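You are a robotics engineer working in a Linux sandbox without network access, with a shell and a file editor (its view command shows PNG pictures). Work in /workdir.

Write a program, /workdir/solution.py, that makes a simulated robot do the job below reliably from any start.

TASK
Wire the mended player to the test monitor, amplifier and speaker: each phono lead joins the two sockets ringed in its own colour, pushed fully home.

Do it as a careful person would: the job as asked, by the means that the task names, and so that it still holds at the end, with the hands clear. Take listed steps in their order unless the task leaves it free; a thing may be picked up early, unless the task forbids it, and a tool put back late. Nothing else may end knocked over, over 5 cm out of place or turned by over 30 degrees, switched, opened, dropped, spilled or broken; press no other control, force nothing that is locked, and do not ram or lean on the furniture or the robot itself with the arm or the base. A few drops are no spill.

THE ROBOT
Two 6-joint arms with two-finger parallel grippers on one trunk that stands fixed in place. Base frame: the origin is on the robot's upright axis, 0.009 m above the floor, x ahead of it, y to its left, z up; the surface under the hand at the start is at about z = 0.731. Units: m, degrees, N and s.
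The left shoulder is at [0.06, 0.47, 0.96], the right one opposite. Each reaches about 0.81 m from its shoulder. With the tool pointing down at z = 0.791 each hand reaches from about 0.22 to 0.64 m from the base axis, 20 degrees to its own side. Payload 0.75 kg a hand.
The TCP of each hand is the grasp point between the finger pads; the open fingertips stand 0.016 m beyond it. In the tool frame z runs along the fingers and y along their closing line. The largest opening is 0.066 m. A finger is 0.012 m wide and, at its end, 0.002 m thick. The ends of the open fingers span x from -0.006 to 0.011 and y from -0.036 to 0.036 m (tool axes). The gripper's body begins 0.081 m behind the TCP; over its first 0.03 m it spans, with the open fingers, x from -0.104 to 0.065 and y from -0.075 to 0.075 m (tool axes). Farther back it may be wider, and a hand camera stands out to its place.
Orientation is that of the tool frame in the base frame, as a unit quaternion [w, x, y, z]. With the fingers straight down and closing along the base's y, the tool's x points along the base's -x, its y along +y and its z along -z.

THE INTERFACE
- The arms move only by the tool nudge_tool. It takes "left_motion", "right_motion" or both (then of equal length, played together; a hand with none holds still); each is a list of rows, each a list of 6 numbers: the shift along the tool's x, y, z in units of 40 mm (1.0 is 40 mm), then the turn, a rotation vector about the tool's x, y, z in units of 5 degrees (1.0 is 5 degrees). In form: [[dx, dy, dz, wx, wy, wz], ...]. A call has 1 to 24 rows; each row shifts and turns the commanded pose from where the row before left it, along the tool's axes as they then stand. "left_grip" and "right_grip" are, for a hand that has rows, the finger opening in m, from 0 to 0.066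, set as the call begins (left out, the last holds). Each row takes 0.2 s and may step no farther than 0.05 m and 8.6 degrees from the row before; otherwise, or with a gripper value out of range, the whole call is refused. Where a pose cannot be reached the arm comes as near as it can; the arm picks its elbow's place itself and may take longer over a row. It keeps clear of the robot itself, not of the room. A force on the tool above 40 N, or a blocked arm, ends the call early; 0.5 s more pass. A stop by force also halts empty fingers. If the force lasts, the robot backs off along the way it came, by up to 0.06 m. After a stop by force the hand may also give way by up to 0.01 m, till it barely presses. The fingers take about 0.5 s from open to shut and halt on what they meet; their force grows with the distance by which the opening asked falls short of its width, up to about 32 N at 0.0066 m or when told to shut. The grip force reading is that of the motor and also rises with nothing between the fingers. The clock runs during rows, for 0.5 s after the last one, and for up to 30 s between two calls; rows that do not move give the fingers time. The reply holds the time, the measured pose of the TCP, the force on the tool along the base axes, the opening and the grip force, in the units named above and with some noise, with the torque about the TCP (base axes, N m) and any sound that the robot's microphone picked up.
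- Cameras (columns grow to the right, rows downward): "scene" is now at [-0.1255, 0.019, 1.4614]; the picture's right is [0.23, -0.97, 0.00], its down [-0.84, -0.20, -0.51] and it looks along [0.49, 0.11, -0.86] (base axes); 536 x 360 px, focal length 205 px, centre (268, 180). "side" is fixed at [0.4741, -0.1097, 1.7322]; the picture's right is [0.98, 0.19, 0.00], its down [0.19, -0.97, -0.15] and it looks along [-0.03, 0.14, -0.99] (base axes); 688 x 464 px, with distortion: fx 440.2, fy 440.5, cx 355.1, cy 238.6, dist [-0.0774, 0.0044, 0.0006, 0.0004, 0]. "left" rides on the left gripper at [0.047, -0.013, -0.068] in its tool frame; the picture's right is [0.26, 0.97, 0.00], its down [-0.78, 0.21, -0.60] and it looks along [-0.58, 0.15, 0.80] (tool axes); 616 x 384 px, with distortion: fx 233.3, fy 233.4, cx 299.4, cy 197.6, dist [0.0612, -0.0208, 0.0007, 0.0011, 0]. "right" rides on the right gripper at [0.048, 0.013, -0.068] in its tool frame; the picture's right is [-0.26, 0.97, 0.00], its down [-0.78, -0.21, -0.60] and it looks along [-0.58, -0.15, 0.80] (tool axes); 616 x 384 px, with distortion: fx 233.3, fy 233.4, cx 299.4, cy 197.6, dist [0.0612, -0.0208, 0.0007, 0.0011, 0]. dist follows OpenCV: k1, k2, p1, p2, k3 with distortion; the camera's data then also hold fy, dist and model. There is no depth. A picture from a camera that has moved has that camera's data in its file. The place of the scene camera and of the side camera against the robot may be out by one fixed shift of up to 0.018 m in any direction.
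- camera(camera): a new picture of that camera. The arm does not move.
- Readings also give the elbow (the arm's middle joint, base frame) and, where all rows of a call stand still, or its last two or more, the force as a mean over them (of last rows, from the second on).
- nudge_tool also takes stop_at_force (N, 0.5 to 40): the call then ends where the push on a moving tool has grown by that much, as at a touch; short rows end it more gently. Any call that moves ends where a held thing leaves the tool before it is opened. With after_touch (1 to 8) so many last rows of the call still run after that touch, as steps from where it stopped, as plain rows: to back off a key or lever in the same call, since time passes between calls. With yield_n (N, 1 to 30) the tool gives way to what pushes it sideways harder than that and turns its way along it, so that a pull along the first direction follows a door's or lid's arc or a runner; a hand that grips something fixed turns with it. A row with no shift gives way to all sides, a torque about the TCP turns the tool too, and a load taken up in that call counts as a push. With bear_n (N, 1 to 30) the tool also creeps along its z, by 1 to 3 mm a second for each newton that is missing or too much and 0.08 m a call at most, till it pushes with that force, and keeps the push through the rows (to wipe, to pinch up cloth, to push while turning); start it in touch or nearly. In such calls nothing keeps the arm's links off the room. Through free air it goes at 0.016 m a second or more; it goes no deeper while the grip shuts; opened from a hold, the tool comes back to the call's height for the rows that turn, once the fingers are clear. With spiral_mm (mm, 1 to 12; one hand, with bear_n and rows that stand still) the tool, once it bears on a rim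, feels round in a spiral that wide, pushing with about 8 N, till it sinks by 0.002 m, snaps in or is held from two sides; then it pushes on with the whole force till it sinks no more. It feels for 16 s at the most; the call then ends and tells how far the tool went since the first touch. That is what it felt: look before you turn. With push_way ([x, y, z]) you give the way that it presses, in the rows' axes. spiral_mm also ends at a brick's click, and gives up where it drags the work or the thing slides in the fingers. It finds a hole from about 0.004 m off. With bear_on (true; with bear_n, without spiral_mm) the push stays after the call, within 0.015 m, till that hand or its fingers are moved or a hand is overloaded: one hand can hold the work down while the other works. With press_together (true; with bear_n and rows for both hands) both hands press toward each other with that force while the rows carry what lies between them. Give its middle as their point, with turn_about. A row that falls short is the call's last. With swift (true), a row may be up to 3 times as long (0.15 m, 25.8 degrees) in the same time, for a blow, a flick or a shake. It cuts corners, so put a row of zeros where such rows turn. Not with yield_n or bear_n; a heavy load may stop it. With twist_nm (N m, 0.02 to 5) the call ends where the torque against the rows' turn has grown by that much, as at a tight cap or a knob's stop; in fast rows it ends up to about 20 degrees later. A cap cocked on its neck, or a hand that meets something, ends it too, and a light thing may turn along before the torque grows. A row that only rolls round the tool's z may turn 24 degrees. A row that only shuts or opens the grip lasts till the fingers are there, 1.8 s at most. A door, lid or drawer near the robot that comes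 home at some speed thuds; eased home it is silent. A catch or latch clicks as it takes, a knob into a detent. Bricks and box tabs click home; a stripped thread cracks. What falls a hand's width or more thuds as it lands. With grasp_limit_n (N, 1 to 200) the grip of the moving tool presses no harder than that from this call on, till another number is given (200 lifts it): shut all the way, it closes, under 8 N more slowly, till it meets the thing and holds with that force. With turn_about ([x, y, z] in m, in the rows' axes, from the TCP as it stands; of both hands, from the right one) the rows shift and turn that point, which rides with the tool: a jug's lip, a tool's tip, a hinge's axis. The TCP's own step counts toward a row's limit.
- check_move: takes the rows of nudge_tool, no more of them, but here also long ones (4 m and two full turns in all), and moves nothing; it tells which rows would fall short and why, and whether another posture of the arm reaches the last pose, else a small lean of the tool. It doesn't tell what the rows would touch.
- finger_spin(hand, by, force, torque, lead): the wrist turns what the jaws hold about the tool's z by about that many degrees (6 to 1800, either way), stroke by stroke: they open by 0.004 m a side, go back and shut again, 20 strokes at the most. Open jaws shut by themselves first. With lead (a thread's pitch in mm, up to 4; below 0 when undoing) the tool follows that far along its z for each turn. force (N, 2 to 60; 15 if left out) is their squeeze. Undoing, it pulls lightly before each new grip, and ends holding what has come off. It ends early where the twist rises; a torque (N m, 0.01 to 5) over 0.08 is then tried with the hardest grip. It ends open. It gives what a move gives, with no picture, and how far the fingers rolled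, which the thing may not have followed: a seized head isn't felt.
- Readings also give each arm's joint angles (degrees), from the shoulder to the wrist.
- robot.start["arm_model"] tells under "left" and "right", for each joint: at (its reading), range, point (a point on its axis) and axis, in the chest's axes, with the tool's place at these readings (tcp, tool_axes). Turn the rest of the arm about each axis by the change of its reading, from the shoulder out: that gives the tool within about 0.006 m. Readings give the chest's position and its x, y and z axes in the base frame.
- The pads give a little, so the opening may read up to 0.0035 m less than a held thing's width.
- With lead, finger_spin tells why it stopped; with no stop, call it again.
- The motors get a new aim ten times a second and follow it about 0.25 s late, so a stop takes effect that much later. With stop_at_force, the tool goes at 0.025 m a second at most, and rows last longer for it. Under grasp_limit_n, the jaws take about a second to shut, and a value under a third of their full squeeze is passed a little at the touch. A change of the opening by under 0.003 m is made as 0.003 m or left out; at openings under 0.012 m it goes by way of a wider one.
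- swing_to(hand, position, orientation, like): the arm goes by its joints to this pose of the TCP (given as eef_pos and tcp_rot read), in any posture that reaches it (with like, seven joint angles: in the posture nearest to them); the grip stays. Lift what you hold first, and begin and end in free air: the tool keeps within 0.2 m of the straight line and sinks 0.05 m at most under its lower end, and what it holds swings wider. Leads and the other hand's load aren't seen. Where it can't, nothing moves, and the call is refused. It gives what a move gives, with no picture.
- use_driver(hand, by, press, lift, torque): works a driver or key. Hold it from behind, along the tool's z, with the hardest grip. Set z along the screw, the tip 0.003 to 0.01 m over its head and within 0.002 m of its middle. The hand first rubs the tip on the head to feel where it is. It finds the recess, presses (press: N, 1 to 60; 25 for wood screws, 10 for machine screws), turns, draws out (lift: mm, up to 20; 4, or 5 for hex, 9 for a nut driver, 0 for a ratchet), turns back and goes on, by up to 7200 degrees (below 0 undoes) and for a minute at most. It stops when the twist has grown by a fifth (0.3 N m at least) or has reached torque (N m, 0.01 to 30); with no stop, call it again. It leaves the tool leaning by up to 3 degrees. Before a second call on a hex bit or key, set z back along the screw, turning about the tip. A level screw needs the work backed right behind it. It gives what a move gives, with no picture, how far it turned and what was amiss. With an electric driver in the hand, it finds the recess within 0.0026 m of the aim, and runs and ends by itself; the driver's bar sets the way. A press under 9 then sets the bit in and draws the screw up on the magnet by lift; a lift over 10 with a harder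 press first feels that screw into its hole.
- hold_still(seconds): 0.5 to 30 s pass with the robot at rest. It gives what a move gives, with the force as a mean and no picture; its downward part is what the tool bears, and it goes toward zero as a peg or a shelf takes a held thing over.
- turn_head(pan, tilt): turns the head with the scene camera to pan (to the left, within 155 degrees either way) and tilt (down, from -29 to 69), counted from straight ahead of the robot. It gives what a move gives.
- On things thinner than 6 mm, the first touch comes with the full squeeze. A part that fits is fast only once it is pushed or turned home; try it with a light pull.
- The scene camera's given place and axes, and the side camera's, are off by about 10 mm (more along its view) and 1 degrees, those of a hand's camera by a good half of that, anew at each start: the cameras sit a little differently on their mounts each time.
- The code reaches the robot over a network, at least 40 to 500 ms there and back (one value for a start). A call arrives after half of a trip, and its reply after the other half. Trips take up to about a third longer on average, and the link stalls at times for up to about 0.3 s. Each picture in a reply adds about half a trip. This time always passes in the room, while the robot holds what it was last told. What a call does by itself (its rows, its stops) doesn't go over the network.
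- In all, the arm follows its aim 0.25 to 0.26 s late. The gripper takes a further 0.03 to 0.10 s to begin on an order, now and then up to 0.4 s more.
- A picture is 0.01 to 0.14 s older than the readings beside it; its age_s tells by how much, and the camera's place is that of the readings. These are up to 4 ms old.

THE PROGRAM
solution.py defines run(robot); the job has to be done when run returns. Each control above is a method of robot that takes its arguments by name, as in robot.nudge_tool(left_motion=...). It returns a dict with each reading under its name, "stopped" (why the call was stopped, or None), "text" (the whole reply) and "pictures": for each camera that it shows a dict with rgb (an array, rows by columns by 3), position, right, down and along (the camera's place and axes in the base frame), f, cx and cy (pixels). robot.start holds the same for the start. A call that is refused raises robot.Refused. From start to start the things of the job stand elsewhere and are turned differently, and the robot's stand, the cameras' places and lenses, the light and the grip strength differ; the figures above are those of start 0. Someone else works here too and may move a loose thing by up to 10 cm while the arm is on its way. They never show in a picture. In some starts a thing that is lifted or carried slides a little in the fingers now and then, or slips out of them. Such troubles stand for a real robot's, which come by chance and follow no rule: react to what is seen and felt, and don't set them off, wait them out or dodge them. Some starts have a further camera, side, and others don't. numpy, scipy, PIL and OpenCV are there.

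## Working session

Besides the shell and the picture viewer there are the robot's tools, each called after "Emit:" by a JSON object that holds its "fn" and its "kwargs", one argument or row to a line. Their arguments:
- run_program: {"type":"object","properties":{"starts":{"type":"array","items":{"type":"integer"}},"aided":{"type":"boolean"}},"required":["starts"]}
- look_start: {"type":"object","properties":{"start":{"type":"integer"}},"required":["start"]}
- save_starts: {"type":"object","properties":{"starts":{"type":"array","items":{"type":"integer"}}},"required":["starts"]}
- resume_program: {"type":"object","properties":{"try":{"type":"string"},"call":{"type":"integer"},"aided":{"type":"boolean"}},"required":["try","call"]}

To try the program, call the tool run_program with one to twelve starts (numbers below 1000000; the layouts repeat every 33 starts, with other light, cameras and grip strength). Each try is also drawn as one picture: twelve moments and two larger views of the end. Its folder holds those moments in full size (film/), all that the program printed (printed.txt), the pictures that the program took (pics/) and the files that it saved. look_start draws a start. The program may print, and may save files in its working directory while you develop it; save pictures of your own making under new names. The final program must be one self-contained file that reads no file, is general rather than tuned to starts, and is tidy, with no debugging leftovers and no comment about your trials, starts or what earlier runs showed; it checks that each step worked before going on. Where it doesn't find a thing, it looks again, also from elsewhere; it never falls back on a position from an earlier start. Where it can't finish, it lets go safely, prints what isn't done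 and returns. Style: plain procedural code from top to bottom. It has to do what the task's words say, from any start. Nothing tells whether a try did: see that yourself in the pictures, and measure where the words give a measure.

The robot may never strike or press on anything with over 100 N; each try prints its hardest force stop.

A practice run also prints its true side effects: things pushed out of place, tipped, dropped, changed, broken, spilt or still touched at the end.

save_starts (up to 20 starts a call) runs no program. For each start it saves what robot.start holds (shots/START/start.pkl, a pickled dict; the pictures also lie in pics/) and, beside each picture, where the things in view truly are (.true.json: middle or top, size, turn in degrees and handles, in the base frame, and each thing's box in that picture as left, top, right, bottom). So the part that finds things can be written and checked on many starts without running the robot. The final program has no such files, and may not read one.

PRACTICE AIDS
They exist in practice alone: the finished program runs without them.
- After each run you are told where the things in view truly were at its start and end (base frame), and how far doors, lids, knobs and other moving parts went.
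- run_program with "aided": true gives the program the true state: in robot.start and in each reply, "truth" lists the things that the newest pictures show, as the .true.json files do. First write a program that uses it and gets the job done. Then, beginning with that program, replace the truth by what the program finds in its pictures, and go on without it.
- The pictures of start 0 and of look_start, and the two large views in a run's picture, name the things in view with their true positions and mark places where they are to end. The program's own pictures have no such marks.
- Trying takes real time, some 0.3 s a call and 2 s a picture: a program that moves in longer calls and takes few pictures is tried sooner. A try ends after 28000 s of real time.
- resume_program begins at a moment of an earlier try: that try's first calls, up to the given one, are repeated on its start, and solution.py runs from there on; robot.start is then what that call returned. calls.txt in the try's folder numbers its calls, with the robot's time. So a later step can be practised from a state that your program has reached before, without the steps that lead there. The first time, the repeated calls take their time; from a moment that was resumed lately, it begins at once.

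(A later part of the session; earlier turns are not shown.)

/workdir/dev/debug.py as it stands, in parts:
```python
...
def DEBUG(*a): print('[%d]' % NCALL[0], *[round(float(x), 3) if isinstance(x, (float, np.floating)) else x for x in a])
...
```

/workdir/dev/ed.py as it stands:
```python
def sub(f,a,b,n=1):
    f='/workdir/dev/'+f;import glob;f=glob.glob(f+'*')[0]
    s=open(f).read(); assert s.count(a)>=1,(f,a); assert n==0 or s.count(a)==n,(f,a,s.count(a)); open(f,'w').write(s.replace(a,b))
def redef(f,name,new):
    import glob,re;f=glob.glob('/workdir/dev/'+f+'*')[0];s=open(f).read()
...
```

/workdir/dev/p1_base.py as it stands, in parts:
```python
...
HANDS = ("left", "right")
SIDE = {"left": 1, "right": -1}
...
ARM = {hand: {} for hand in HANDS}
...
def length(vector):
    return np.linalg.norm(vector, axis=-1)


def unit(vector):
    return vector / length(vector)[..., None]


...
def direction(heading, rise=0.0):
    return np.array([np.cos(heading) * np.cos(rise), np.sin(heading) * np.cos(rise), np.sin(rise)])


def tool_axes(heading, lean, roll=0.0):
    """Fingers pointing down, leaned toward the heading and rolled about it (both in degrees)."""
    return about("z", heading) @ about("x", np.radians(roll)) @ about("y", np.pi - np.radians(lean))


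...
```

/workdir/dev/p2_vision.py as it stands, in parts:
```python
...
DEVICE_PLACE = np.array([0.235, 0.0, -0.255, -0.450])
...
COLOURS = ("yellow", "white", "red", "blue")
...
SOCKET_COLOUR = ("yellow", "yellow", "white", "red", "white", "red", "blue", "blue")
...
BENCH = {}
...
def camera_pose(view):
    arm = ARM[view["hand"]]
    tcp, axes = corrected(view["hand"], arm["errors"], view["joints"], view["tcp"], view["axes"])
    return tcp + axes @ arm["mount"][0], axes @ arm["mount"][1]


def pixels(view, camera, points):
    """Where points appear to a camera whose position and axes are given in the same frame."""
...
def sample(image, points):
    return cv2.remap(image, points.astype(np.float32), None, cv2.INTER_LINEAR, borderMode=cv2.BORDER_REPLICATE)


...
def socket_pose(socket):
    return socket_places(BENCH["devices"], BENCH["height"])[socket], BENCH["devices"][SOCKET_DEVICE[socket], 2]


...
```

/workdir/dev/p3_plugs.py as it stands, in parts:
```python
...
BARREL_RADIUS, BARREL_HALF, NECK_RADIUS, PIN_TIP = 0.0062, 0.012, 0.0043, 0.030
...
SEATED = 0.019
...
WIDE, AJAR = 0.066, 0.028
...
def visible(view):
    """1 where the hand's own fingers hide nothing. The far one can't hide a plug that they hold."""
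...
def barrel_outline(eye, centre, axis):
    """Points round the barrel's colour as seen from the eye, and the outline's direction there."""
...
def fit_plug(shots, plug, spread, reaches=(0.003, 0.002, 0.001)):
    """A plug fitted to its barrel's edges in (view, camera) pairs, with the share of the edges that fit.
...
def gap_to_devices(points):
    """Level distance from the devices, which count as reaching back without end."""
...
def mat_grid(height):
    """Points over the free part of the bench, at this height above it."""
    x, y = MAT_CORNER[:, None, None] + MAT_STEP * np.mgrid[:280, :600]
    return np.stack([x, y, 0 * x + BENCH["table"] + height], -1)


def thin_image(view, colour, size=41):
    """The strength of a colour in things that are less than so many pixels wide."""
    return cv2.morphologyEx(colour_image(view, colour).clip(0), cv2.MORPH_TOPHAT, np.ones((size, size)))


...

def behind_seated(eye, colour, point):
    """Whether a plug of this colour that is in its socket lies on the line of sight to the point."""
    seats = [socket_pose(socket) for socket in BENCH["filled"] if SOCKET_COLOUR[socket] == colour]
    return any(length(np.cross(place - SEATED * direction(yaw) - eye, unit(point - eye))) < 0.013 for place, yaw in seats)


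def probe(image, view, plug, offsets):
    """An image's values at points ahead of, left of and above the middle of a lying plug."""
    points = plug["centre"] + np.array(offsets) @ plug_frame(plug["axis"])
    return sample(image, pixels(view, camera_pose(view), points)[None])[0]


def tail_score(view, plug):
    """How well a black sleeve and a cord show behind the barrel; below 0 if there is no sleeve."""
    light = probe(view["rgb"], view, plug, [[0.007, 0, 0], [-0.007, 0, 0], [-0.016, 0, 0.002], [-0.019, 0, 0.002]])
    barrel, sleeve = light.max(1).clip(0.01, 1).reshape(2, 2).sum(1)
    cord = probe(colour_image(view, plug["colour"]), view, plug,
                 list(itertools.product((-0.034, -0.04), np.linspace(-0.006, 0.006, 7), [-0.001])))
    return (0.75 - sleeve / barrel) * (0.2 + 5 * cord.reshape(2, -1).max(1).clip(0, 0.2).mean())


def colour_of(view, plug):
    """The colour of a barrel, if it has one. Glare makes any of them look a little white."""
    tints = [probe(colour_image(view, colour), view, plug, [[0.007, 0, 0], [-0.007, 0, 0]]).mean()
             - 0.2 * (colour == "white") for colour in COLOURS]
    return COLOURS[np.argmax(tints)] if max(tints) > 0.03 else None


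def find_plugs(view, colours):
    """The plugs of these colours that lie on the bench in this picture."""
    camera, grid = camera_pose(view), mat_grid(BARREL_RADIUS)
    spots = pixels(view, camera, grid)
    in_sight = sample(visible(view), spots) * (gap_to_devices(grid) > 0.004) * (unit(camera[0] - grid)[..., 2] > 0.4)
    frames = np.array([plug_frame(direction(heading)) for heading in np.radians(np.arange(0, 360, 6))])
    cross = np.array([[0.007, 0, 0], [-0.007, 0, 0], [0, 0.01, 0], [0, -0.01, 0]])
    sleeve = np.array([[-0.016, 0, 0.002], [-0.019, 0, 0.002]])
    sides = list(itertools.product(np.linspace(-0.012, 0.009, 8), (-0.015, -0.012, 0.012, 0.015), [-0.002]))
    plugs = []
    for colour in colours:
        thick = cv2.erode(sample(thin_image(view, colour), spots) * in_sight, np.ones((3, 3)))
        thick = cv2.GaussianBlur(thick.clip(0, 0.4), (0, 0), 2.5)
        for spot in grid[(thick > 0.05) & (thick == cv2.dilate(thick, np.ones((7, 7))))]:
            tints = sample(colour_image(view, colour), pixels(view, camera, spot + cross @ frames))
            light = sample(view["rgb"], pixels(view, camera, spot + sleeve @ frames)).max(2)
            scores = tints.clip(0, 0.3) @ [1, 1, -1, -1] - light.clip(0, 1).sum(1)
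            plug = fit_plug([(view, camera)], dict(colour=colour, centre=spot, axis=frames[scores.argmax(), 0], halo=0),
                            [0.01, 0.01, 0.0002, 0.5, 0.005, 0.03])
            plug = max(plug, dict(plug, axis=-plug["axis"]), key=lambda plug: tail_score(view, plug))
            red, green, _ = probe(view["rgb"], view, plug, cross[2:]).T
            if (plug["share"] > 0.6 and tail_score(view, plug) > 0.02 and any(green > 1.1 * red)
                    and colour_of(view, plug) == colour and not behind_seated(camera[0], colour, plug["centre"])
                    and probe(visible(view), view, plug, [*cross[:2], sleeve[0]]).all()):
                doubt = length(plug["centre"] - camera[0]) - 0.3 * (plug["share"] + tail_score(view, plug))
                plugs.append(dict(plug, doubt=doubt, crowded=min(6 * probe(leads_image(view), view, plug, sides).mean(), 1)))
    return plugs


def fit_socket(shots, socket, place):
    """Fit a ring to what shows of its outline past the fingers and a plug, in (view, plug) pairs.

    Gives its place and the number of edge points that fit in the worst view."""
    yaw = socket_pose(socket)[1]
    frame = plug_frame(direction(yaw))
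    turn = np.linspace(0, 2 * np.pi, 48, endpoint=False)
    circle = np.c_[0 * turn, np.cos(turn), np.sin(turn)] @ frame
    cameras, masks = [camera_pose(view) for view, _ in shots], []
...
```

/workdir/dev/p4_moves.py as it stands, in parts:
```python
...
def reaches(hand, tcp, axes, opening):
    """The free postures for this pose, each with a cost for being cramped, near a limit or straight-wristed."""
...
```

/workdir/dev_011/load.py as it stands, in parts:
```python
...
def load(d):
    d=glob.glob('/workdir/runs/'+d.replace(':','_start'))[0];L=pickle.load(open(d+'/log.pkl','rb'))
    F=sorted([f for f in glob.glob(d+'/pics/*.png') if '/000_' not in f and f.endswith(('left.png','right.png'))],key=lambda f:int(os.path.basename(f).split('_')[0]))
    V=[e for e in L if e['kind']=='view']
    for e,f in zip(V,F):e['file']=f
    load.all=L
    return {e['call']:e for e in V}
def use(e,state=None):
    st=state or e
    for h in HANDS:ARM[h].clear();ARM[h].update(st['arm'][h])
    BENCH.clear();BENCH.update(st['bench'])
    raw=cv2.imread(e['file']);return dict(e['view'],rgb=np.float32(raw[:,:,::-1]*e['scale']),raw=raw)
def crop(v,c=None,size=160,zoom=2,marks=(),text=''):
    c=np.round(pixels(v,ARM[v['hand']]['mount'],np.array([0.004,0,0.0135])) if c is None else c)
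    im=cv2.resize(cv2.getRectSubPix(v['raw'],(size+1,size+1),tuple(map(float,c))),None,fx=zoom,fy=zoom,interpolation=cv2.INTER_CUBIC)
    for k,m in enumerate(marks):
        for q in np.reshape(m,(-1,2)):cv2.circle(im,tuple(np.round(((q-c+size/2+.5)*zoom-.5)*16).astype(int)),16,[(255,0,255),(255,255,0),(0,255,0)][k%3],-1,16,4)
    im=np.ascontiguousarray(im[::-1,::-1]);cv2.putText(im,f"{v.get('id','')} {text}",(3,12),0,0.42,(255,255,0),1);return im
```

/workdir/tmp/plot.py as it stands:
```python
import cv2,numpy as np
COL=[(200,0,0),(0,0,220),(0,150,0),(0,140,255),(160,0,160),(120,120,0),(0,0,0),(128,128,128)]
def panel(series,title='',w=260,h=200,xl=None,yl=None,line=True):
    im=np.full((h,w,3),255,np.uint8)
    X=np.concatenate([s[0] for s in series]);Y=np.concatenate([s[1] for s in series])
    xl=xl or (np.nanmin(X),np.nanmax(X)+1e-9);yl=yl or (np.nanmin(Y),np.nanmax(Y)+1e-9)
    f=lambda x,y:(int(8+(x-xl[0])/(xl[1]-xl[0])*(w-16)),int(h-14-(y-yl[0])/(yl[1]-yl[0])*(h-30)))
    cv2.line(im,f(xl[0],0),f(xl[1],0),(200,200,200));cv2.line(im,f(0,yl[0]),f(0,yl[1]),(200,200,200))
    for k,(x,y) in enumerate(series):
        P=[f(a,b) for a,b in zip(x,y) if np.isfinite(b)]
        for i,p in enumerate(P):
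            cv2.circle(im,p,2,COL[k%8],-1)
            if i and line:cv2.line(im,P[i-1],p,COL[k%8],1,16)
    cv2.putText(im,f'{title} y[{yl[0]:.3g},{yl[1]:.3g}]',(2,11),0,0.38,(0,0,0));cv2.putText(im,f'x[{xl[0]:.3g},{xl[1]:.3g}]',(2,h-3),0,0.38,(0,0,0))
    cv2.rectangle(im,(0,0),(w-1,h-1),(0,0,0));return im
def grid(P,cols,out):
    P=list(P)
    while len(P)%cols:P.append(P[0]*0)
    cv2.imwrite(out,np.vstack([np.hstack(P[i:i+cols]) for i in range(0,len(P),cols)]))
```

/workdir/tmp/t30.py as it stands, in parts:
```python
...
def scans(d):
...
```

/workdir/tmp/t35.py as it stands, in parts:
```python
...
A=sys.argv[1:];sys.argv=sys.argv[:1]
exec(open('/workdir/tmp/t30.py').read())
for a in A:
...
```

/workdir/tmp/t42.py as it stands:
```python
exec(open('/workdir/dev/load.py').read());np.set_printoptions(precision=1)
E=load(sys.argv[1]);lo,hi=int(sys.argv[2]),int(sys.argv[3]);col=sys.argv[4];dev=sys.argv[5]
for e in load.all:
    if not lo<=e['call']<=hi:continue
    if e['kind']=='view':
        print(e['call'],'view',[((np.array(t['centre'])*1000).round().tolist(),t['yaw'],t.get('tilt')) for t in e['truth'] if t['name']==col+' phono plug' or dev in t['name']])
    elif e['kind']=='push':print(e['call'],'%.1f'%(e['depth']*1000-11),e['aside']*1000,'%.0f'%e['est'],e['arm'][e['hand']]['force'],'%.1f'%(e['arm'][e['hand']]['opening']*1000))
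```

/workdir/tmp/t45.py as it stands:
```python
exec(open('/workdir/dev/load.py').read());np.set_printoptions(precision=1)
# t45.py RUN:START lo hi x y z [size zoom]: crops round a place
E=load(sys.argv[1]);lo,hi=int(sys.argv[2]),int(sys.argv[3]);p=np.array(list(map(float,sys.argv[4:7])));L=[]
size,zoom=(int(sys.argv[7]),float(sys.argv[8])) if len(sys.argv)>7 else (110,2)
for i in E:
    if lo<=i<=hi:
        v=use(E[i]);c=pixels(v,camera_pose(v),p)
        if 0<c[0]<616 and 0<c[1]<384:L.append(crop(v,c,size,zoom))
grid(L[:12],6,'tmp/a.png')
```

View /workdir/tmp/a.png

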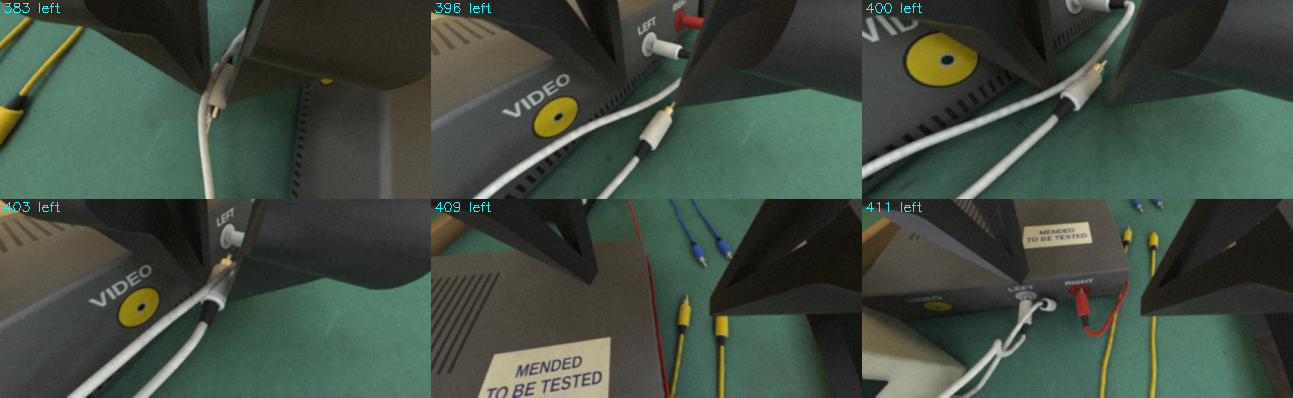

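```bash
cd /workdir && python3 tmp/t42.py 013:14 335 345 white xxx | head -2;  python3 tmp/t42.py 013:14 750 760 white xxx; rm -f tmp/a.png; python3 tmp/t45.py 013:14 735 781 0.41 0.04 0.76 150 1.45; cat > tmp/t47.py <<'E'
exec(open('/workdir/dev/load.py').read())
R=[]
for d in sorted(glob.glob('runs/013_*')):
    if d.endswith(('t16','t7','t21')):continue
    for e in pickle.load(open(d+'/log.pkl','rb')):
        if e['kind']=='view':
            a=e['arm'][e['view']['hand']];x=np.degrees(a['aim']+a['preload']-a['joints']);R.append(np.r_[x,a['opening']<0.0135])
            if abs(x[0])>0.9:print(d[5:],e['call'],x[:3],a['opening'])
R=np.array(R)
for h in (0,1):print(np.percentile(R[R[:,6]==h][:,:6],[0.5,5,50,95,99.5],axis=0).T[:3].tolist())
E
python3 tmp/t47.py | sed -E 's/([0-9]\.[0-9]{2})[0-9]+/\1/g' | tail -30
```

```text
335 view [([485.0, 26.0, 769.0], 84.0, 90), ([431.0, 49.0, 761.0], 49.0, 137)]
337 view [([485.0, 26.0, 769.0], 84.0, 90), ([431.0, 49.0, 761.0], 49.0, 137)]
752 view [([485.0, 26.0, 769.0], 80.0, 91), ([432.0, 49.0, 760.0], 48.0, 135)]
755 view [([485.0, 26.0, 769.0], 80.0, 91), ([432.0, 49.0, 760.0], 48.0, 135)]
758 view [([485.0, 26.0, 769.0], 80.0, 91), ([432.0, 49.0, 760.0], 48.0, 135)]
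760 view [([485.0, 26.0, 769.0], 80.0, 91), ([432.0, 49.0, 760.0], 48.0, 135)]
013_start11 945 [-0.96 -0.01  0.96] 0.06
013_start11 947 [-0.91  0.86 -0.07] 0.06
013_start13 56 [1.12 0.28 0.28] 0.02
013_start13 260 [-0.96  0.48  0.79] 0.02
013_start13 370 [-1.09  0.36 -0.37] 0.02
013_start13 372 [-0.95  0.19 -0.11] 0.02
013_start13 376 [-1.07 -0.27  0.95] 0.02
013_start13 710 [-0.98  0.56  0.84] 0.01
013_start14 281 [-1.37 -1.3   1.61] 0.01
013_start14 362 [1.06 0.29 1.22] 0.02
013_start14 447 [ 0.97 -0.05  0.22] 0.06
013_start14 452 [1.08 0.55 0.48] 0.02
013_start14 470 [ 1.28 -0.36 -0.43] 0.01
013_start14 474 [1.62 0.89 0.57] 0.01
013_start14 507 [ 0.9  -0.72  1.28] 0.06
013_start14 528 [ 0.97 -0.25  0.42] 0.06
013_start14 617 [ 1.16 -0.6   0.57] 0.06
013_start14 699 [ 0.96 -0.8   0.57] 0.06
013_start14 727 [ 0.95  0.31 -0.52] 0.06
013_start14 783 [ 0.91  0.53 -0.61] 0.06
013_start14 847 [ 1.07  0.25 -0.28] 0.06
013_start29 91 [ 4.81 -1.81  0.14] 0.01
013_start29 274 [-0.94 -0.26  0.29] 0.02
013_start29 491 [-1.01 -1.2  -0.55] 0.01
013_start29 675 [1.57 0.72 2.15] 0.02
013_start29 883 [-0.91 -0.5  -0.43] 0.06
013_start6 760 [-1.1  -0.97  0.8 ] 0.06
013_start8 377 [-0.91 -1.44  0.61] 0.01
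[[-0.95, -0.60, 0.00, 0.57, 0.97], [-1.68, -1.16, -0.02, 0.75, 1.07], [-1.17, -0.75, 0.14, 1.13, 1.68]]
[[-0.99, -0.67, -0.07, 0.56, 1.39], [-1.87, -1.66, -0.33, 0.76, 0.99], [-1.18, -0.78, 0.15, 1.19, 1.66]]
```

View /workdir/tmp/a.png

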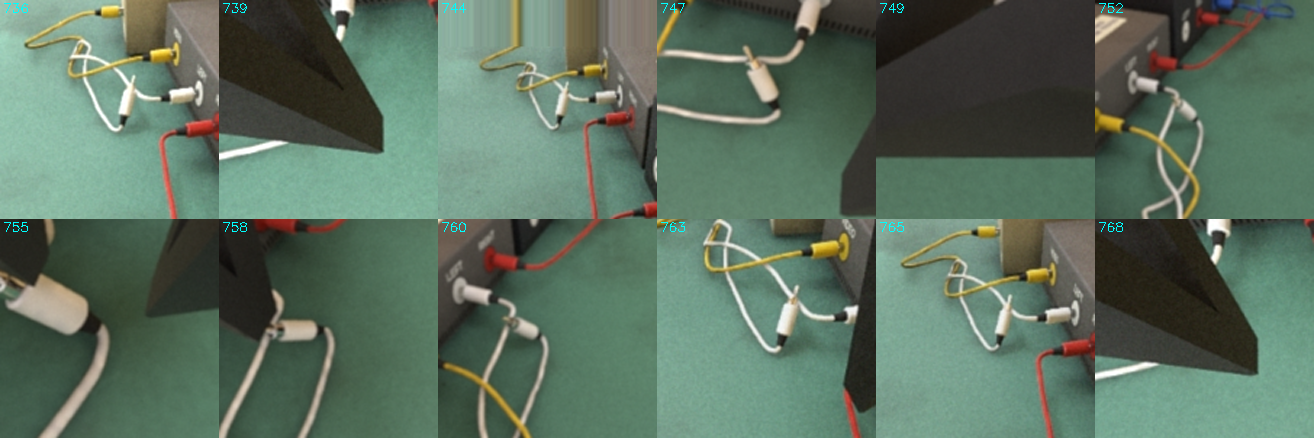

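```bash
cd /workdir && cp -r dev dev_013
cat dev/ed.py; cat tmp/t30.py; cat > tmp/e1.py <<'E'
exec(open('/workdir/dev/ed.py').read())
sub('p3','''def fit_socket(''','''def search_space(views, colour, known):
    """A plug that is propped up or partly hidden, found where many views agree on something as thick as a barrel."""
    points = np.array([mat_grid(height)[::2, ::2] for height in np.arange(BARREL_RADIUS, 0.07, 0.004)]).reshape(-1, 300, 3)
    votes = []
    for view in views:
        camera = camera_pose(view)
        spots = pixels(view, camera, points)
        inside = cv2.distanceTransform(np.uint8(thin_image(view, colour) > 0.08), cv2.DIST_L2, 3)
        radius = (sample(inside, spots) - 1) * length(points - camera[0]) / view["lens"][0, 0]
        votes.append(np.interp(radius, [0.002, 0.005, 0.009, 0.012], [-0.3, 1, 1, 0]) * sample(visible(view), spots))
    total = np.sum(votes, 0) * (gap_to_devices(points) > 0.004)
    for taken in seats(colour) + [plug["centre"] for plug in known if plug["colour"] == colour]:
        total *= length(points - taken) > 0.02
    best = np.unravel_index(total.argmax(), total.shape)
    shots = sorted(((view, camera_pose(view)) for view, vote in zip(views, votes) if vote[best] > 0.3),
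                   key=lambda shot: length(shot[1][0] - points[best]))[:3]
    if len(shots) < 2:
        return []
    guesses = [dict(colour=colour, centre=points[best], axis=direction(*angles), halo=0)
               for angles in itertools.product(np.arange(0, 3, 0.52), (-0.8, 0, 0.8))]
    plug = max((fit_plug(shots, guess, [0.005, 0.005, 0.005, 0.4, 0.4, 0.2], (0.005, 0.003, 0.002, 0.001)) for guess in guesses),
               key=lambda fit: fit["share"])
    plug = max(plug, dict(plug, axis=-plug["axis"]), key=lambda plug: sum(tail_score(view, plug) for view, _ in shots))
    DEBUG(" search", colour, plug["centre"] * 1000, plug["axis"], total.max(), plug["share"], [round(float(tail_score(view, plug)), 2) for view, _ in shots])
    return [dict(plug, doubt=0.5, crowded=0, votes=total.max(), tails=[tail_score(view, plug) for view, _ in shots])]


def fit_socket(''')
redef('p3','behind_seated','''def seats(colour):
    """The middles of the plugs of this colour that are in their sockets."""
    poses = [socket_pose(socket) for socket in BENCH["filled"] if SOCKET_COLOUR[socket] == colour]
    return [place - SEATED * direction(yaw) for place, yaw in poses]


def behind_seated(eye, colour, point):
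    """Whether a plug of this colour that is in its socket lies on the line of sight to the point."""
    return any(length(np.cross(seat - eye, unit(point - eye))) < 0.013 for seat in seats(colour))
''')
E
python3 tmp/e1.py
```

```text
def sub(f,a,b,n=1):
    f='/workdir/dev/'+f;import glob;f=glob.glob(f+'*')[0]
    s=open(f).read(); assert s.count(a)>=1,(f,a); assert n==0 or s.count(a)==n,(f,a,s.count(a)); open(f,'w').write(s.replace(a,b))
def redef(f,name,new):
    import glob,re;f=glob.glob('/workdir/dev/'+f+'*')[0];s=open(f).read()
    m=re.search(r'^def %s\(.*?(?=^\n\n\S|\Z)'%name,s,re.S|re.M);assert m,name
    open(f,'w').write(s[:m.start()]+new.strip('\n')+'\n'+s[m.end():])
exec(open('/workdir/dev/load.py').read())
import re
def scans(d):
    E=load(d);T=open(glob.glob('/workdir/runs/'+d.replace(':','_start'))[0]+'/printed.txt').read()
    ends=[int(m) for m in re.findall(r'\[(\d+)\] scan',T)];out=[]
    for e in ends:
        ids=[]
        for i in sorted([i for i in E if i<=e],reverse=True):
            v=E[i]['view']
            if v['opening']<0.06 or i<37 or len(ids)==10:break
            ids.append(i)
        if ids: out.append(ids[::-1])
    return E,out
def true_devices(E,upto):
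    D={}
    for i in sorted(E):
        for t in E[i]['truth'] or []:
            for k,n in enumerate(DEVICE_NAMES):
                if n in t['name'] and (i<=upto or k not in D):D[k]=t
    return np.array([np.r_[np.array(D[k]['centre'][:2])-[.082,.086,.086,.0855][k]*direction(np.radians(D[k]['yaw']+90))[:2],np.radians(D[k]['yaw']+90)] for k in range(4)])
def mat_map(views):
    grid, total, weight = mat_grid(0.003), 0, 1e-6
    for view in views:
        camera = camera_pose(view)
        spots, steepness = pixels(view, camera, grid), unit(camera[0] - grid)[..., 2]
        red, green, blue = cv2.split(cv2.GaussianBlur(view["rgb"], (0, 0), 0.7))
        layers = [(green > 1.15 * red + 0.03) & (green > 0.95*blue)] + [colour_image(view, colour) > 0.1 for colour in COLOURS]
        seen = sample(visible(view), spots) * (steepness > 0.3) * steepness ** 2
        total = total + seen * np.array([sample(np.float32(layer), spots) for layer in layers])
        weight = weight + seen
    return total / weight, weight > 0.01
if __name__=='__main__' and len(sys.argv)>1:
    L=[]
    for a in sys.argv[1:]:
        d,n=a.rsplit(':',1);E,S=scans(d);ids=S[int(n)]
        V=[use(E[i],E[ids[-1]]) for i in ids];t0=time.time();M,seen=mat_map(V);print(a,ids,time.time()-t0)
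        im=np.einsum('kij,kc->ijc',M,np.array([[0,90,0],[0,255,255],[255,255,255],[0,0,255],[255,100,0]])).clip(0,255);im[~seen]=(60,0,60)
        im=cv2.resize(np.uint8(im),None,fx=1,fy=1,interpolation=cv2.INTER_NEAREST)
        for (x,y,yaw),w in zip(BENCH['devices'],DEVICE_WIDTH):
            for s in(-1,1):cv2.circle(im,(int((y+s*w/2*np.cos(yaw)+.6)/.002),int((x-s*w/2*np.sin(yaw)-.1)/.002)),1,(255,0,255),-1)
        im=np.ascontiguousarray(im[::-1,::-1]);cv2.putText(im,a,(3,12),0,0.45,(255,255,0),1);L.append(im)
    if os.path.exists('tmp/a.png'):os.remove('tmp/a.png')
    grid(L,2,'tmp/a.png')
```

```bash
cd /workdir && cat > tmp/t48.py <<'E'
import sys;args=sys.argv[1:];sys.argv=sys.argv[:1]
exec(open('/workdir/tmp/t30.py').read());np.set_printoptions(precision=2)
L=[]
for d in args:
    E,S=scans(d);T=open(glob.glob('/workdir/runs/'+d.replace(':','_start'))[0]+'/printed.txt').read();done=[]
    for ids in S:
        m=re.search(r'\[%d\] scan (\d) of (\d)(.*)'%ids[-1],T)
        if not m or m[1]==m[2]:continue
        V=[use(E[i],E[ids[-1]]) for i in ids]
        known=[dict(colour=[c for c in COLOURS if c[0]==a][0],centre=np.array([int(x)/1000,int(y)/1000,BENCH['table']+0.006])) for a,x,y in re.findall(r'(\w)\((-?\d+),(-?\d+)',m[3])]
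        for c in COLOURS:
            if sum(k['colour']==c for k in known)+len(seats(c))>=2:continue
            tr=[t for i in ids for t in E[i]['truth'] or [] if t['name']==c+' phono plug']
            miss=[t for t in tr if all(length(np.array(t['centre'])-p)>0.012 for p in seats(c)+[k['centre'] for k in known if k['colour']==c])]
            if miss and sum(length(np.array(miss[0]['centre'])-q)<0.01 for q in done)>0:continue
            if miss:done.append(np.array(miss[0]['centre']))
            t0=time.time();r=search_space(V,c,known);dt=time.time()-t0
            print(d,ids[-1],len(V),c,miss and (miss[0]['centre'],miss[0]['tilt']),'%.1fs'%dt,end=' ')
            for p in r:
                t=min(tr,key=lambda t:length(np.array(t['centre'])-p['centre']))
                print('err',((p['centre']-0.0025*p['axis']-t['centre'])*1000).round(),'tilt',round(90+np.degrees(np.arcsin(p['axis'][2]))),'votes %.1f share %.2f'%(p['votes'],p['share']),np.array(p['tails']),end='')
                v=min([v for v in V if probe(visible(v),v,p,[[0,0,0]]).all()],key=lambda v:length(camera_pose(v)[0]-p['centre']));cam=camera_pose(v)
                L.append(crop(v,pixels(v,cam,p['centre']),90,2,[pixels(v,cam,barrel_outline(cam[0],p['centre'],p['axis'])[0]),pixels(v,cam,p['centre']+np.outer([0.02,0.025,0.03],p['axis']))],d))
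            print()
if L:grid(L,7,'tmp/a.png')
E
rm -f tmp/a.png; python3 tmp/t48.py 013:4 013:6 013:7 013:8 013:10 013:11 013:13 013:14 013:21 013:29 013:31 011:0 011:1 011:2 011:3 011:5 011:9 2>&1 | tail -30
```

```text
013:7 357 10 white ([0.19, 0.017, 0.741], 84) 3.5s err [ 27. 229. -19.] tilt 61 votes 6.0 share 0.54 [-0.3  -0.35 -0.05]
013:7 511 10 white ([0.228, 0.032, 0.742], 76) 3.2s err [ 19. 298.  -5.] tilt 51 votes 5.0 share 0.47 [-0.27 -0.31 -0.17]
013:8 441 10 red ([0.432, -0.018, 0.742], 90) 3.3s err [ 2. -6. -0.] tilt 87 votes 3.2 share 0.76 [-0.05 -0.05 -0.05]
013:11 64 10 red ([0.462, -0.17, 0.738], 90) 3.2s err [ 50. 139.  33.] tilt 53 votes 2.3 share 0.55 [-0.05  0.07 -0.3 ]
013:11 244 10 yellow ([0.353, 0.154, 0.738], 90) 3.4s err [ 1.  1. -3.] tilt 78 votes 8.8 share 0.71 [-0.05 -0.05 -0.05]
013:11 899 10 yellow ([0.291, 0.109, 0.742], 70) 3.4s err [ 2. -4.  1.] tilt 68 votes 7.6 share 0.64 [0.04 0.07 0.07]
013:13 92 10 yellow ([0.324, 0.015, 0.745], 90) 3.7s err [ 3. 10. -7.] tilt 110 votes 7.9 share 0.68 [-0.05 -0.05 -0.13]
013:14 358 10 white ([0.431, 0.049, 0.761], 137) 3.4s err [-2. -4. -3.] tilt 136 votes 7.0 share 0.81 [0.1  0.03 0.09]
013:31 624 10 blue ([0.409, -0.131, 0.74], 90) 3.3s err [-0. -5.  1.] tilt 86 votes 4.2 share 0.74 [-0.05 -0.05 -0.05]
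Traceback (most recent call last):
  File "/workdir/tmp/t48.py", line 5, in <module>
    E,S=scans(d);T=open(glob.glob('/workdir/runs/'+d.replace(':','_start'))[0]+'/printed.txt').read();done=[]
        ~~~~~^^^
  File "<string>", line 4, in scans
  File "<string>", line 8, in load
IndexError: list index out of range
```

```bash
cd /workdir && ls runs | grep 011 | tr '\n' ' '; rm -f tmp/a.png; python3 tmp/t48.py 013:7 013:8 013:11 013:13 013:14 013:31 011:1 011:2 011:3 011:5 011:9 2>&1 | tail -n +10
```

```text
011_start1 011_start2 011_start3 011_start4 011_start5 011_start6 011_start7 011_start9 011:5 145 10 red ([0.528, -0.181, 0.743], 90) 3.2s err [  7. -10.   0.] tilt 89 votes 6.8 share 0.99 [0.09 0.46 0.51]
011:9 80 10 blue ([0.194, -0.064, 0.742], 90) 3.0s err [ 5. -3.  2.] tilt 89 votes 2.4 share 0.86 [0.45 0.11 0.2 ]
```

View /workdir/tmp/a.png

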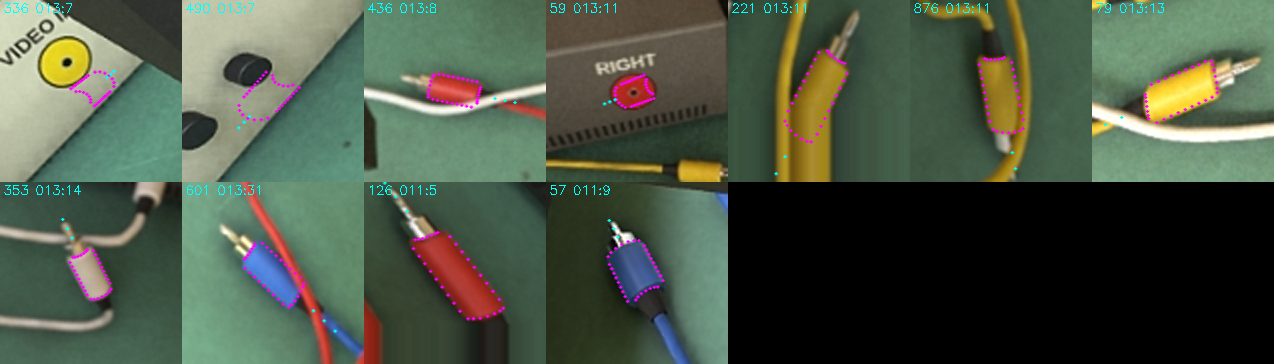

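```bash
cd /workdir && cat > tmp/e2.py <<'E'
exec(open('/workdir/dev/ed.py').read())
redef('p3','search_space','''def fit_in_space(shots, colour, centre):
    """A plug near this point that may lie any way, fitted in several pictures."""
    guesses = [dict(colour=colour, centre=centre, axis=direction(*angles), halo=0)
               for angles in itertools.product(np.arange(0, 3, 0.52), (-0.8, 0, 0.8))]
    spread = [0.005, 0.005, 0.005, 0.4, 0.4, 0.2]
    plug = max((fit_plug(shots, guess, spread, (0.005, 0.003, 0.002, 0.001)) for guess in guesses),
               key=lambda fit: fit["share"] * (fit["centre"][2] > BENCH["table"] + 0.002))
    return max(plug, dict(plug, axis=-plug["axis"]), key=lambda end: sum(tail_score(view, end) for view, _ in shots))


def search_space(views, colour, known):
    """A plug that is propped up or partly hidden, found where many views agree on something as thick as a barrel."""
    points = np.vstack([mat_grid(height)[::2, ::2] for height in np.arange(BARREL_RADIUS, 0.07, 0.004)])
    votes = []
    for view in views:
        camera = camera_pose(view)
        spots = pixels(view, camera, points)
        inside = cv2.distanceTransform(np.uint8(thin_image(view, colour) > 0.06), cv2.DIST_L2, 3)
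        radius = (sample(inside, spots) - 1) * length(points - camera[0]) / view["lens"][0, 0]
        votes.append(np.interp(radius, [0.002, 0.005, 0.009, 0.012], [-0.2, 1, 1, 0]) * sample(visible(view), spots))
    total = np.sum(votes, 0) * (gap_to_devices(points) > 0.006)
    taken = seats(colour) + [plug["centre"] for plug in known if plug["colour"] == colour]
    for _ in range(4):
        for place in taken:
            total *= length(points - place) > 0.02
        best = np.unravel_index(total.argmax(), total.shape)
        if total[best] < 1.1:
            break
        shots = sorted(((view, camera_pose(view)) for view, vote in zip(views, votes) if vote[best] > 0),
                       key=lambda shot: length(shot[1][0] - points[best]))[:3]
        plug = fit_in_space(shots, colour, points[best])
        DEBUG(" search", colour, plug["centre"] * 1000, plug["axis"], total.max(), plug["share"], [round(float(tail_score(view, plug)), 2) for view, _ in shots])
        if (plug["share"] > 0.5 and all(length(plug["centre"] - place) > 0.012 for place in taken)
                and any(on_mat(view, plug) and colour_of(view, plug) == colour for view, _ in shots)):
            return [dict(plug, doubt=0.5, crowded=0, awkward=True, votes=total.max(), tails=[tail_score(view, plug) for view, _ in shots])]
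        taken.append(points[best])
    return []
''')
sub('p3','''    """How well a black sleeve and a cord show behind the barrel; below 0 if there is no sleeve."""''','''    """How well a black sleeve and a cord show behind the barrel; next to nothing if there is no sleeve."""''')
sub('p3','return (0.75 - sleeve / barrel) *','return max(0.75 - sleeve / barrel, 0.01) *')
sub('p3','''def find_plugs(''','''def on_mat(view, plug):
    """Whether the green mat shows on at least one side of a barrel."""
    red, green, _ = probe(view["rgb"], view, plug, [[0, 0.01, 0], [0, -0.01, 0]]).T
    return any(green > 1.1 * red)


def find_plugs(''')
sub('p3','''            red, green, _ = probe(view["rgb"], view, plug, cross[2:]).T
''','')
sub('p3','tail_score(view, plug) > 0.02 and any(green > 1.1 * red)','tail_score(view, plug) > 0.02 and on_mat(view, plug)')
E
python3 tmp/e2.py; rm -f tmp/a.png; python3 tmp/t48.py 013:7 013:8 013:11 013:13 013:14 013:31 013:16 011:5 011:9 011:4 011:6 011:7 2>&1 | tail -30
```

```text
013:7 357 10 white ([0.19, 0.017, 0.741], 84) 10.9s 
013:7 511 10 white ([0.228, 0.032, 0.742], 76) 10.7s 
013:8 441 10 red ([0.432, -0.018, 0.742], 90) 3.4s err [ -0. -10.  -1.] tilt 93 votes 3.7 share 0.76 [0.01 0.01 0.01]
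013:11 64 10 red ([0.462, -0.17, 0.738], 90) 10.2s 
013:11 244 10 yellow ([0.353, 0.154, 0.738], 90) 3.1s err [ 2.  6. -4.] tilt 102 votes 8.9 share 0.71 [0.01 0.01 0.13]
013:11 899 10 yellow ([0.291, 0.109, 0.742], 70) 3.2s err [ 2. -4.  1.] tilt 72 votes 7.7 share 0.65 [0.05 0.07 0.06]
013:13 92 10 yellow ([0.324, 0.015, 0.745], 90) 3.1s err [ 3. 14. -6.] tilt 70 votes 8.0 share 0.68 [0.02 0.01 0.01]
013:14 358 10 white ([0.431, 0.049, 0.761], 137) 3.1s err [-2. -4. -3.] tilt 136 votes 7.0 share 0.81 [0.1  0.03 0.09]
013:31 624 10 blue ([0.409, -0.131, 0.74], 90) 3.1s err [ 3. -9.  1.] tilt 94 votes 4.5 share 0.74 [0.01 0.09 0.01]
013:16 164 10 white ([0.479, 0.133, 0.753], 90) 3.2s err [-1.  8.  2.] tilt 102 votes 8.0 share 0.71 [0.01 0.01 0.01]
013:16 432 10 white ([0.428, 0.237, 0.783], 90) 8.7s err [-3.  8. -1.] tilt 87 votes 4.3 share 0.65 [0.07 0.29 0.09]
013:16 812 10 white ([0.451, 0.24, 0.783], 89) 9.1s 
013:16 1148 10 white ([0.518, 0.247, 0.783], 90) 10.4s 
011:5 145 10 red ([0.528, -0.181, 0.743], 90) 3.1s err [  7. -10.   0.] tilt 89 votes 7.2 share 0.99 [0.09 0.46 0.51]
011:9 80 10 blue ([0.194, -0.064, 0.742], 90) 3.1s err [ 5. -3.  2.] tilt 89 votes 2.5 share 0.86 [0.45 0.11 0.2 ]
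011:6 290 10 white ([0.333, -0.006, 0.775], 88) 3.3s err [-2.  2.  0.] tilt 87 votes 9.0 share 0.77 [0.22 0.26 0.14]
011:6 471 10 white ([0.34, 0.003, 0.773], 91) 10.9s 
011:6 646 10 white ([0.35, -0.065, 0.773], 92) 3.4s err [-1.  1. -1.] tilt 94 votes 9.0 share 0.91 [0.3  0.37 0.21]
011:6 696 10 yellow ([0.309, 0.079, 0.746], 73) 10.7s 
011:6 833 10 white ([0.394, -0.029, 0.773], 91) 5.8s err [-1.  3. -0.] tilt 94 votes 8.0 share 0.89 [0.37 0.38 0.28]
011:6 967 10 white ([0.419, -0.056, 0.773], 91) 3.3s err [-1.  2. -1.] tilt 91 votes 7.0 share 0.93 [0.46 0.44 0.3 ]
011:6 1135 10 white ([0.428, -0.043, 0.773], 91) 3.3s err [-1.  2. -1.] tilt 90 votes 6.3 share 0.94 [0.47 0.35 0.37]
```

View /workdir/tmp/a.png

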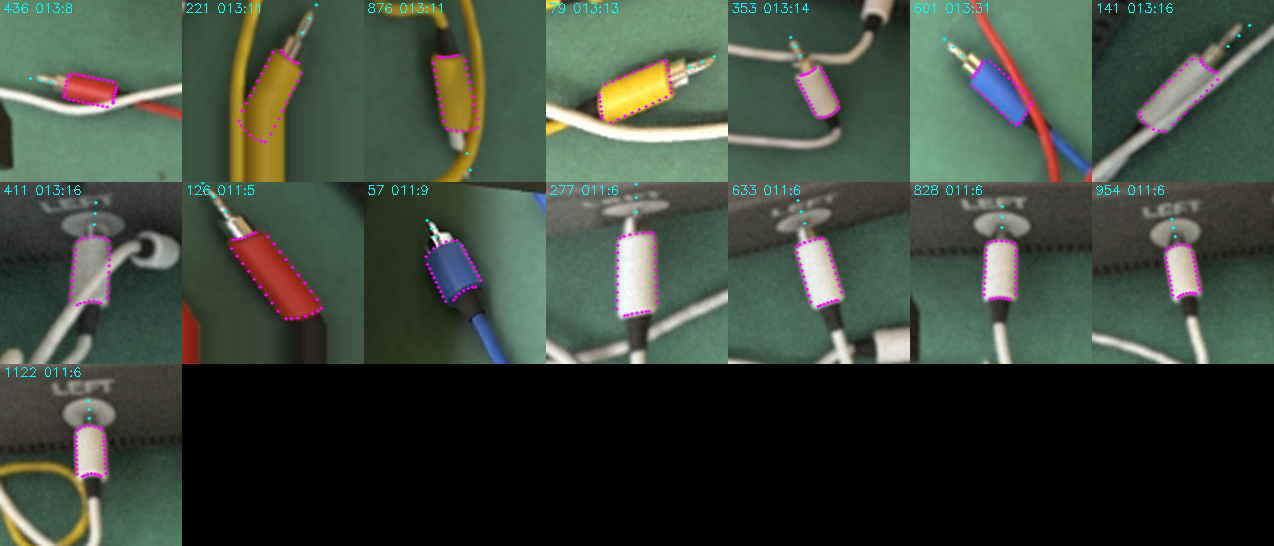

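```bash
cd /workdir && for a in "013:7 335 357 0.19 0.017 0.741" "013:7 489 511 0.228 0.032 0.742" "013:11 40 64 0.462 -0.17 0.738"; do python3 tmp/t45.py $a 90 1.6; cp tmp/a.png tmp/a_$(echo $a | cut -d' ' -f2).png; done; python3 -c "
import cv2,numpy as np
L=[cv2.imread('tmp/a_%s.png'%k) for k in (335,489,40)];w=max(l.shape[1] for l in L)
cv2.imwrite('tmp/a.png',np.vstack([np.pad(l,((0,6),(0,w-l.shape[1]),(0,0))) for l in L]))"
```

```text
(no output)
```

View /workdir/tmp/a.png

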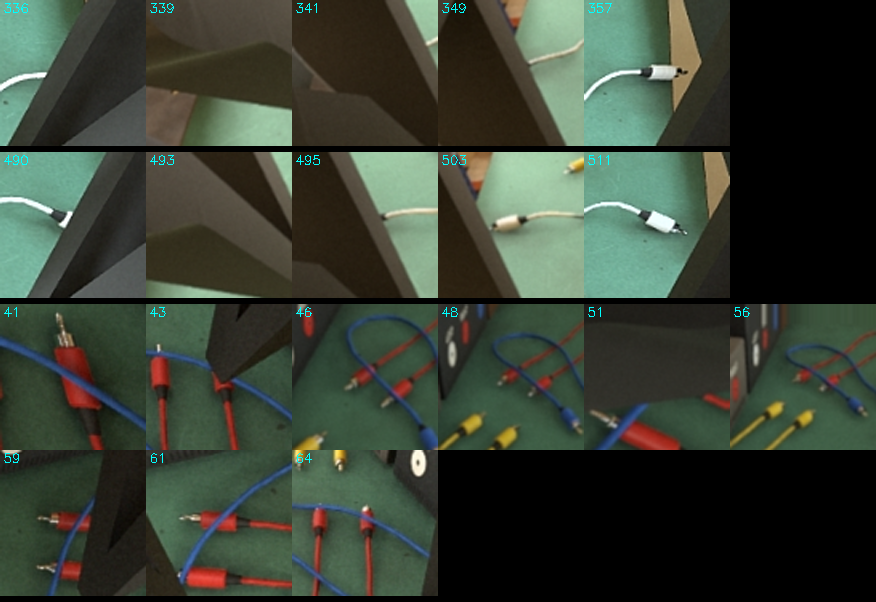

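```bash
cd /workdir && cat > tmp/t49.py <<'E'
exec(open('/workdir/dev/load.py').read())
E=load('013:10');vs={}
for i in sorted(E):
    if E[i]['view']['opening']>0.06 and i<60:vs[E[i]['view']['hand']]=use(E[i])
def cover(fx,sets):
    BENCH['devices']=np.c_[np.full(4,fx),DEVICE_PLACE+0.03,np.zeros(4)];BENCH['filled']={}
    g=mat_grid(0.006);out=[]
    for VP in sets:
        n=np.zeros(g.shape[:2]);txt=''
        for h in HANDS:
            for part,y,heading,lean in VP:
                x=0.2+part*(fx-0.2)
                for z in (0.89,0.92,0.95):
                    tcp,axes=np.array([x,y*SIDE[h],z]),tool_axes(np.radians(heading*SIDE[h]),lean)
                    if reaches(h,tcp,axes,WIDE):break
                else: txt+='x';continue
                txt+=str(int(round((z-.89)/.03)));m=ARM[h]['mount'];cam=(tcp+axes@m[0],axes@m[1])
                vis=cv2.erode(sample(visible(vs[h]),pixels(vs[h],cam,g)),np.ones((13,13)))
                n+=vis*(unit(cam[0]-g)[...,2]>0.7)
        im=np.uint8(np.array([[0,0,200],[0,200,255],[100,200,100],[0,150,0],[0,90,0]])[n.clip(0,4).astype(int)]);im[(gap_to_devices(g)<=0)|(g[...,0]<0.19)]=60
        im=np.ascontiguousarray(im[::-1,::-1][:, 30:-10]);cv2.putText(im,txt,(3,12),0,0.45,(255,255,0),1);out.append(cv2.resize(im,None,fx=.8,fy=.8))
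    return out
old=[(.5,.1,-90,0),(.5,.24,-90,0),(.5,.05,0,-10),(.5,.2,0,-10),(.5,.38,-90,0)]
new=eval(sys.argv[1])
grid(sum([cover(fx,[old[:2],old,new]) for fx in (0.42,0.5,0.58)],[]),3,'tmp/a.png')
E
rm -f tmp/a.png; python3 tmp/t49.py "[(.5,.1,-90,0),(.5,.24,-90,0),(.5,.38,-90,0),(.25,.3,0,10),(.25,.1,0,10),(.7,.05,0,10),(.7,.22,0,10),(.7,.42,0,10)]"
```

```text
(no output)
```

View /workdir/tmp/a.png

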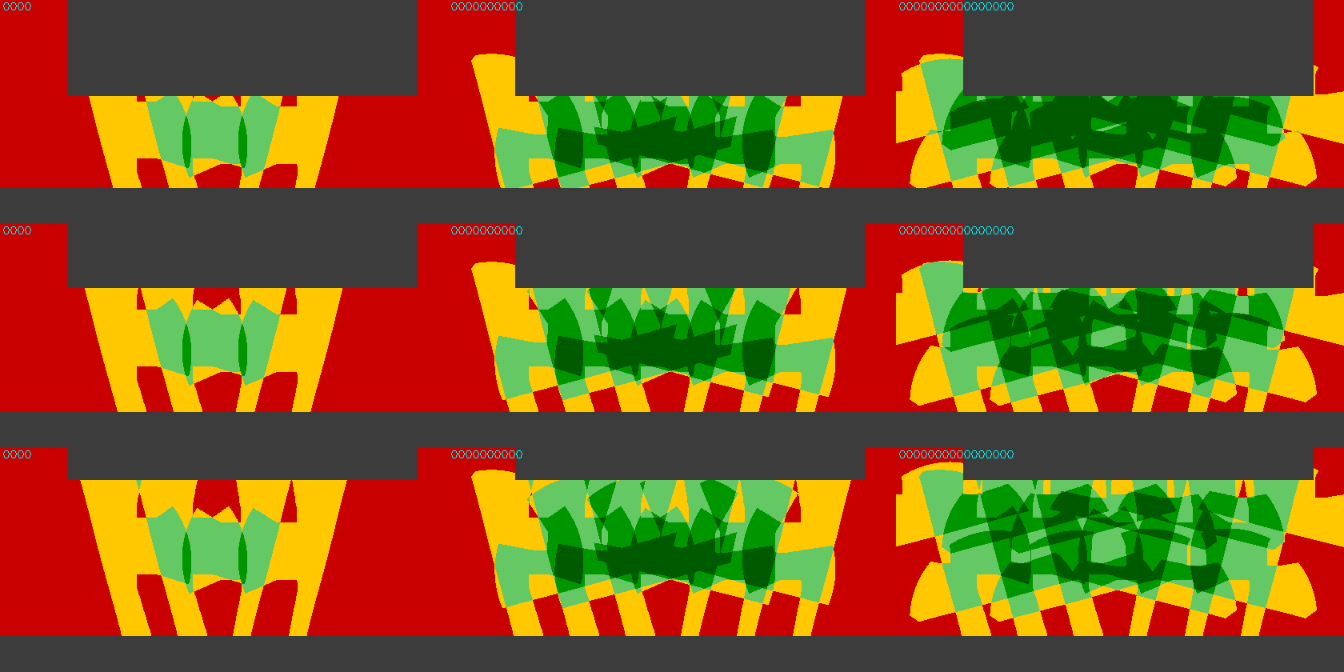

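```bash
cd /workdir && sed -i 's/x=0.2+part\*(fx-0.2)/x=0.28+part*(fx-0.36)/' tmp/t49.py && rm -f tmp/a.png; python3 tmp/t49.py "old+[(0,.04,-90,0),(0,.18,-90,0),(0,.32,-90,0),(.8,.42,0,10),(.8,.26,0,10),(.8,.1,0,10)]"
```

```text
(no output)
```

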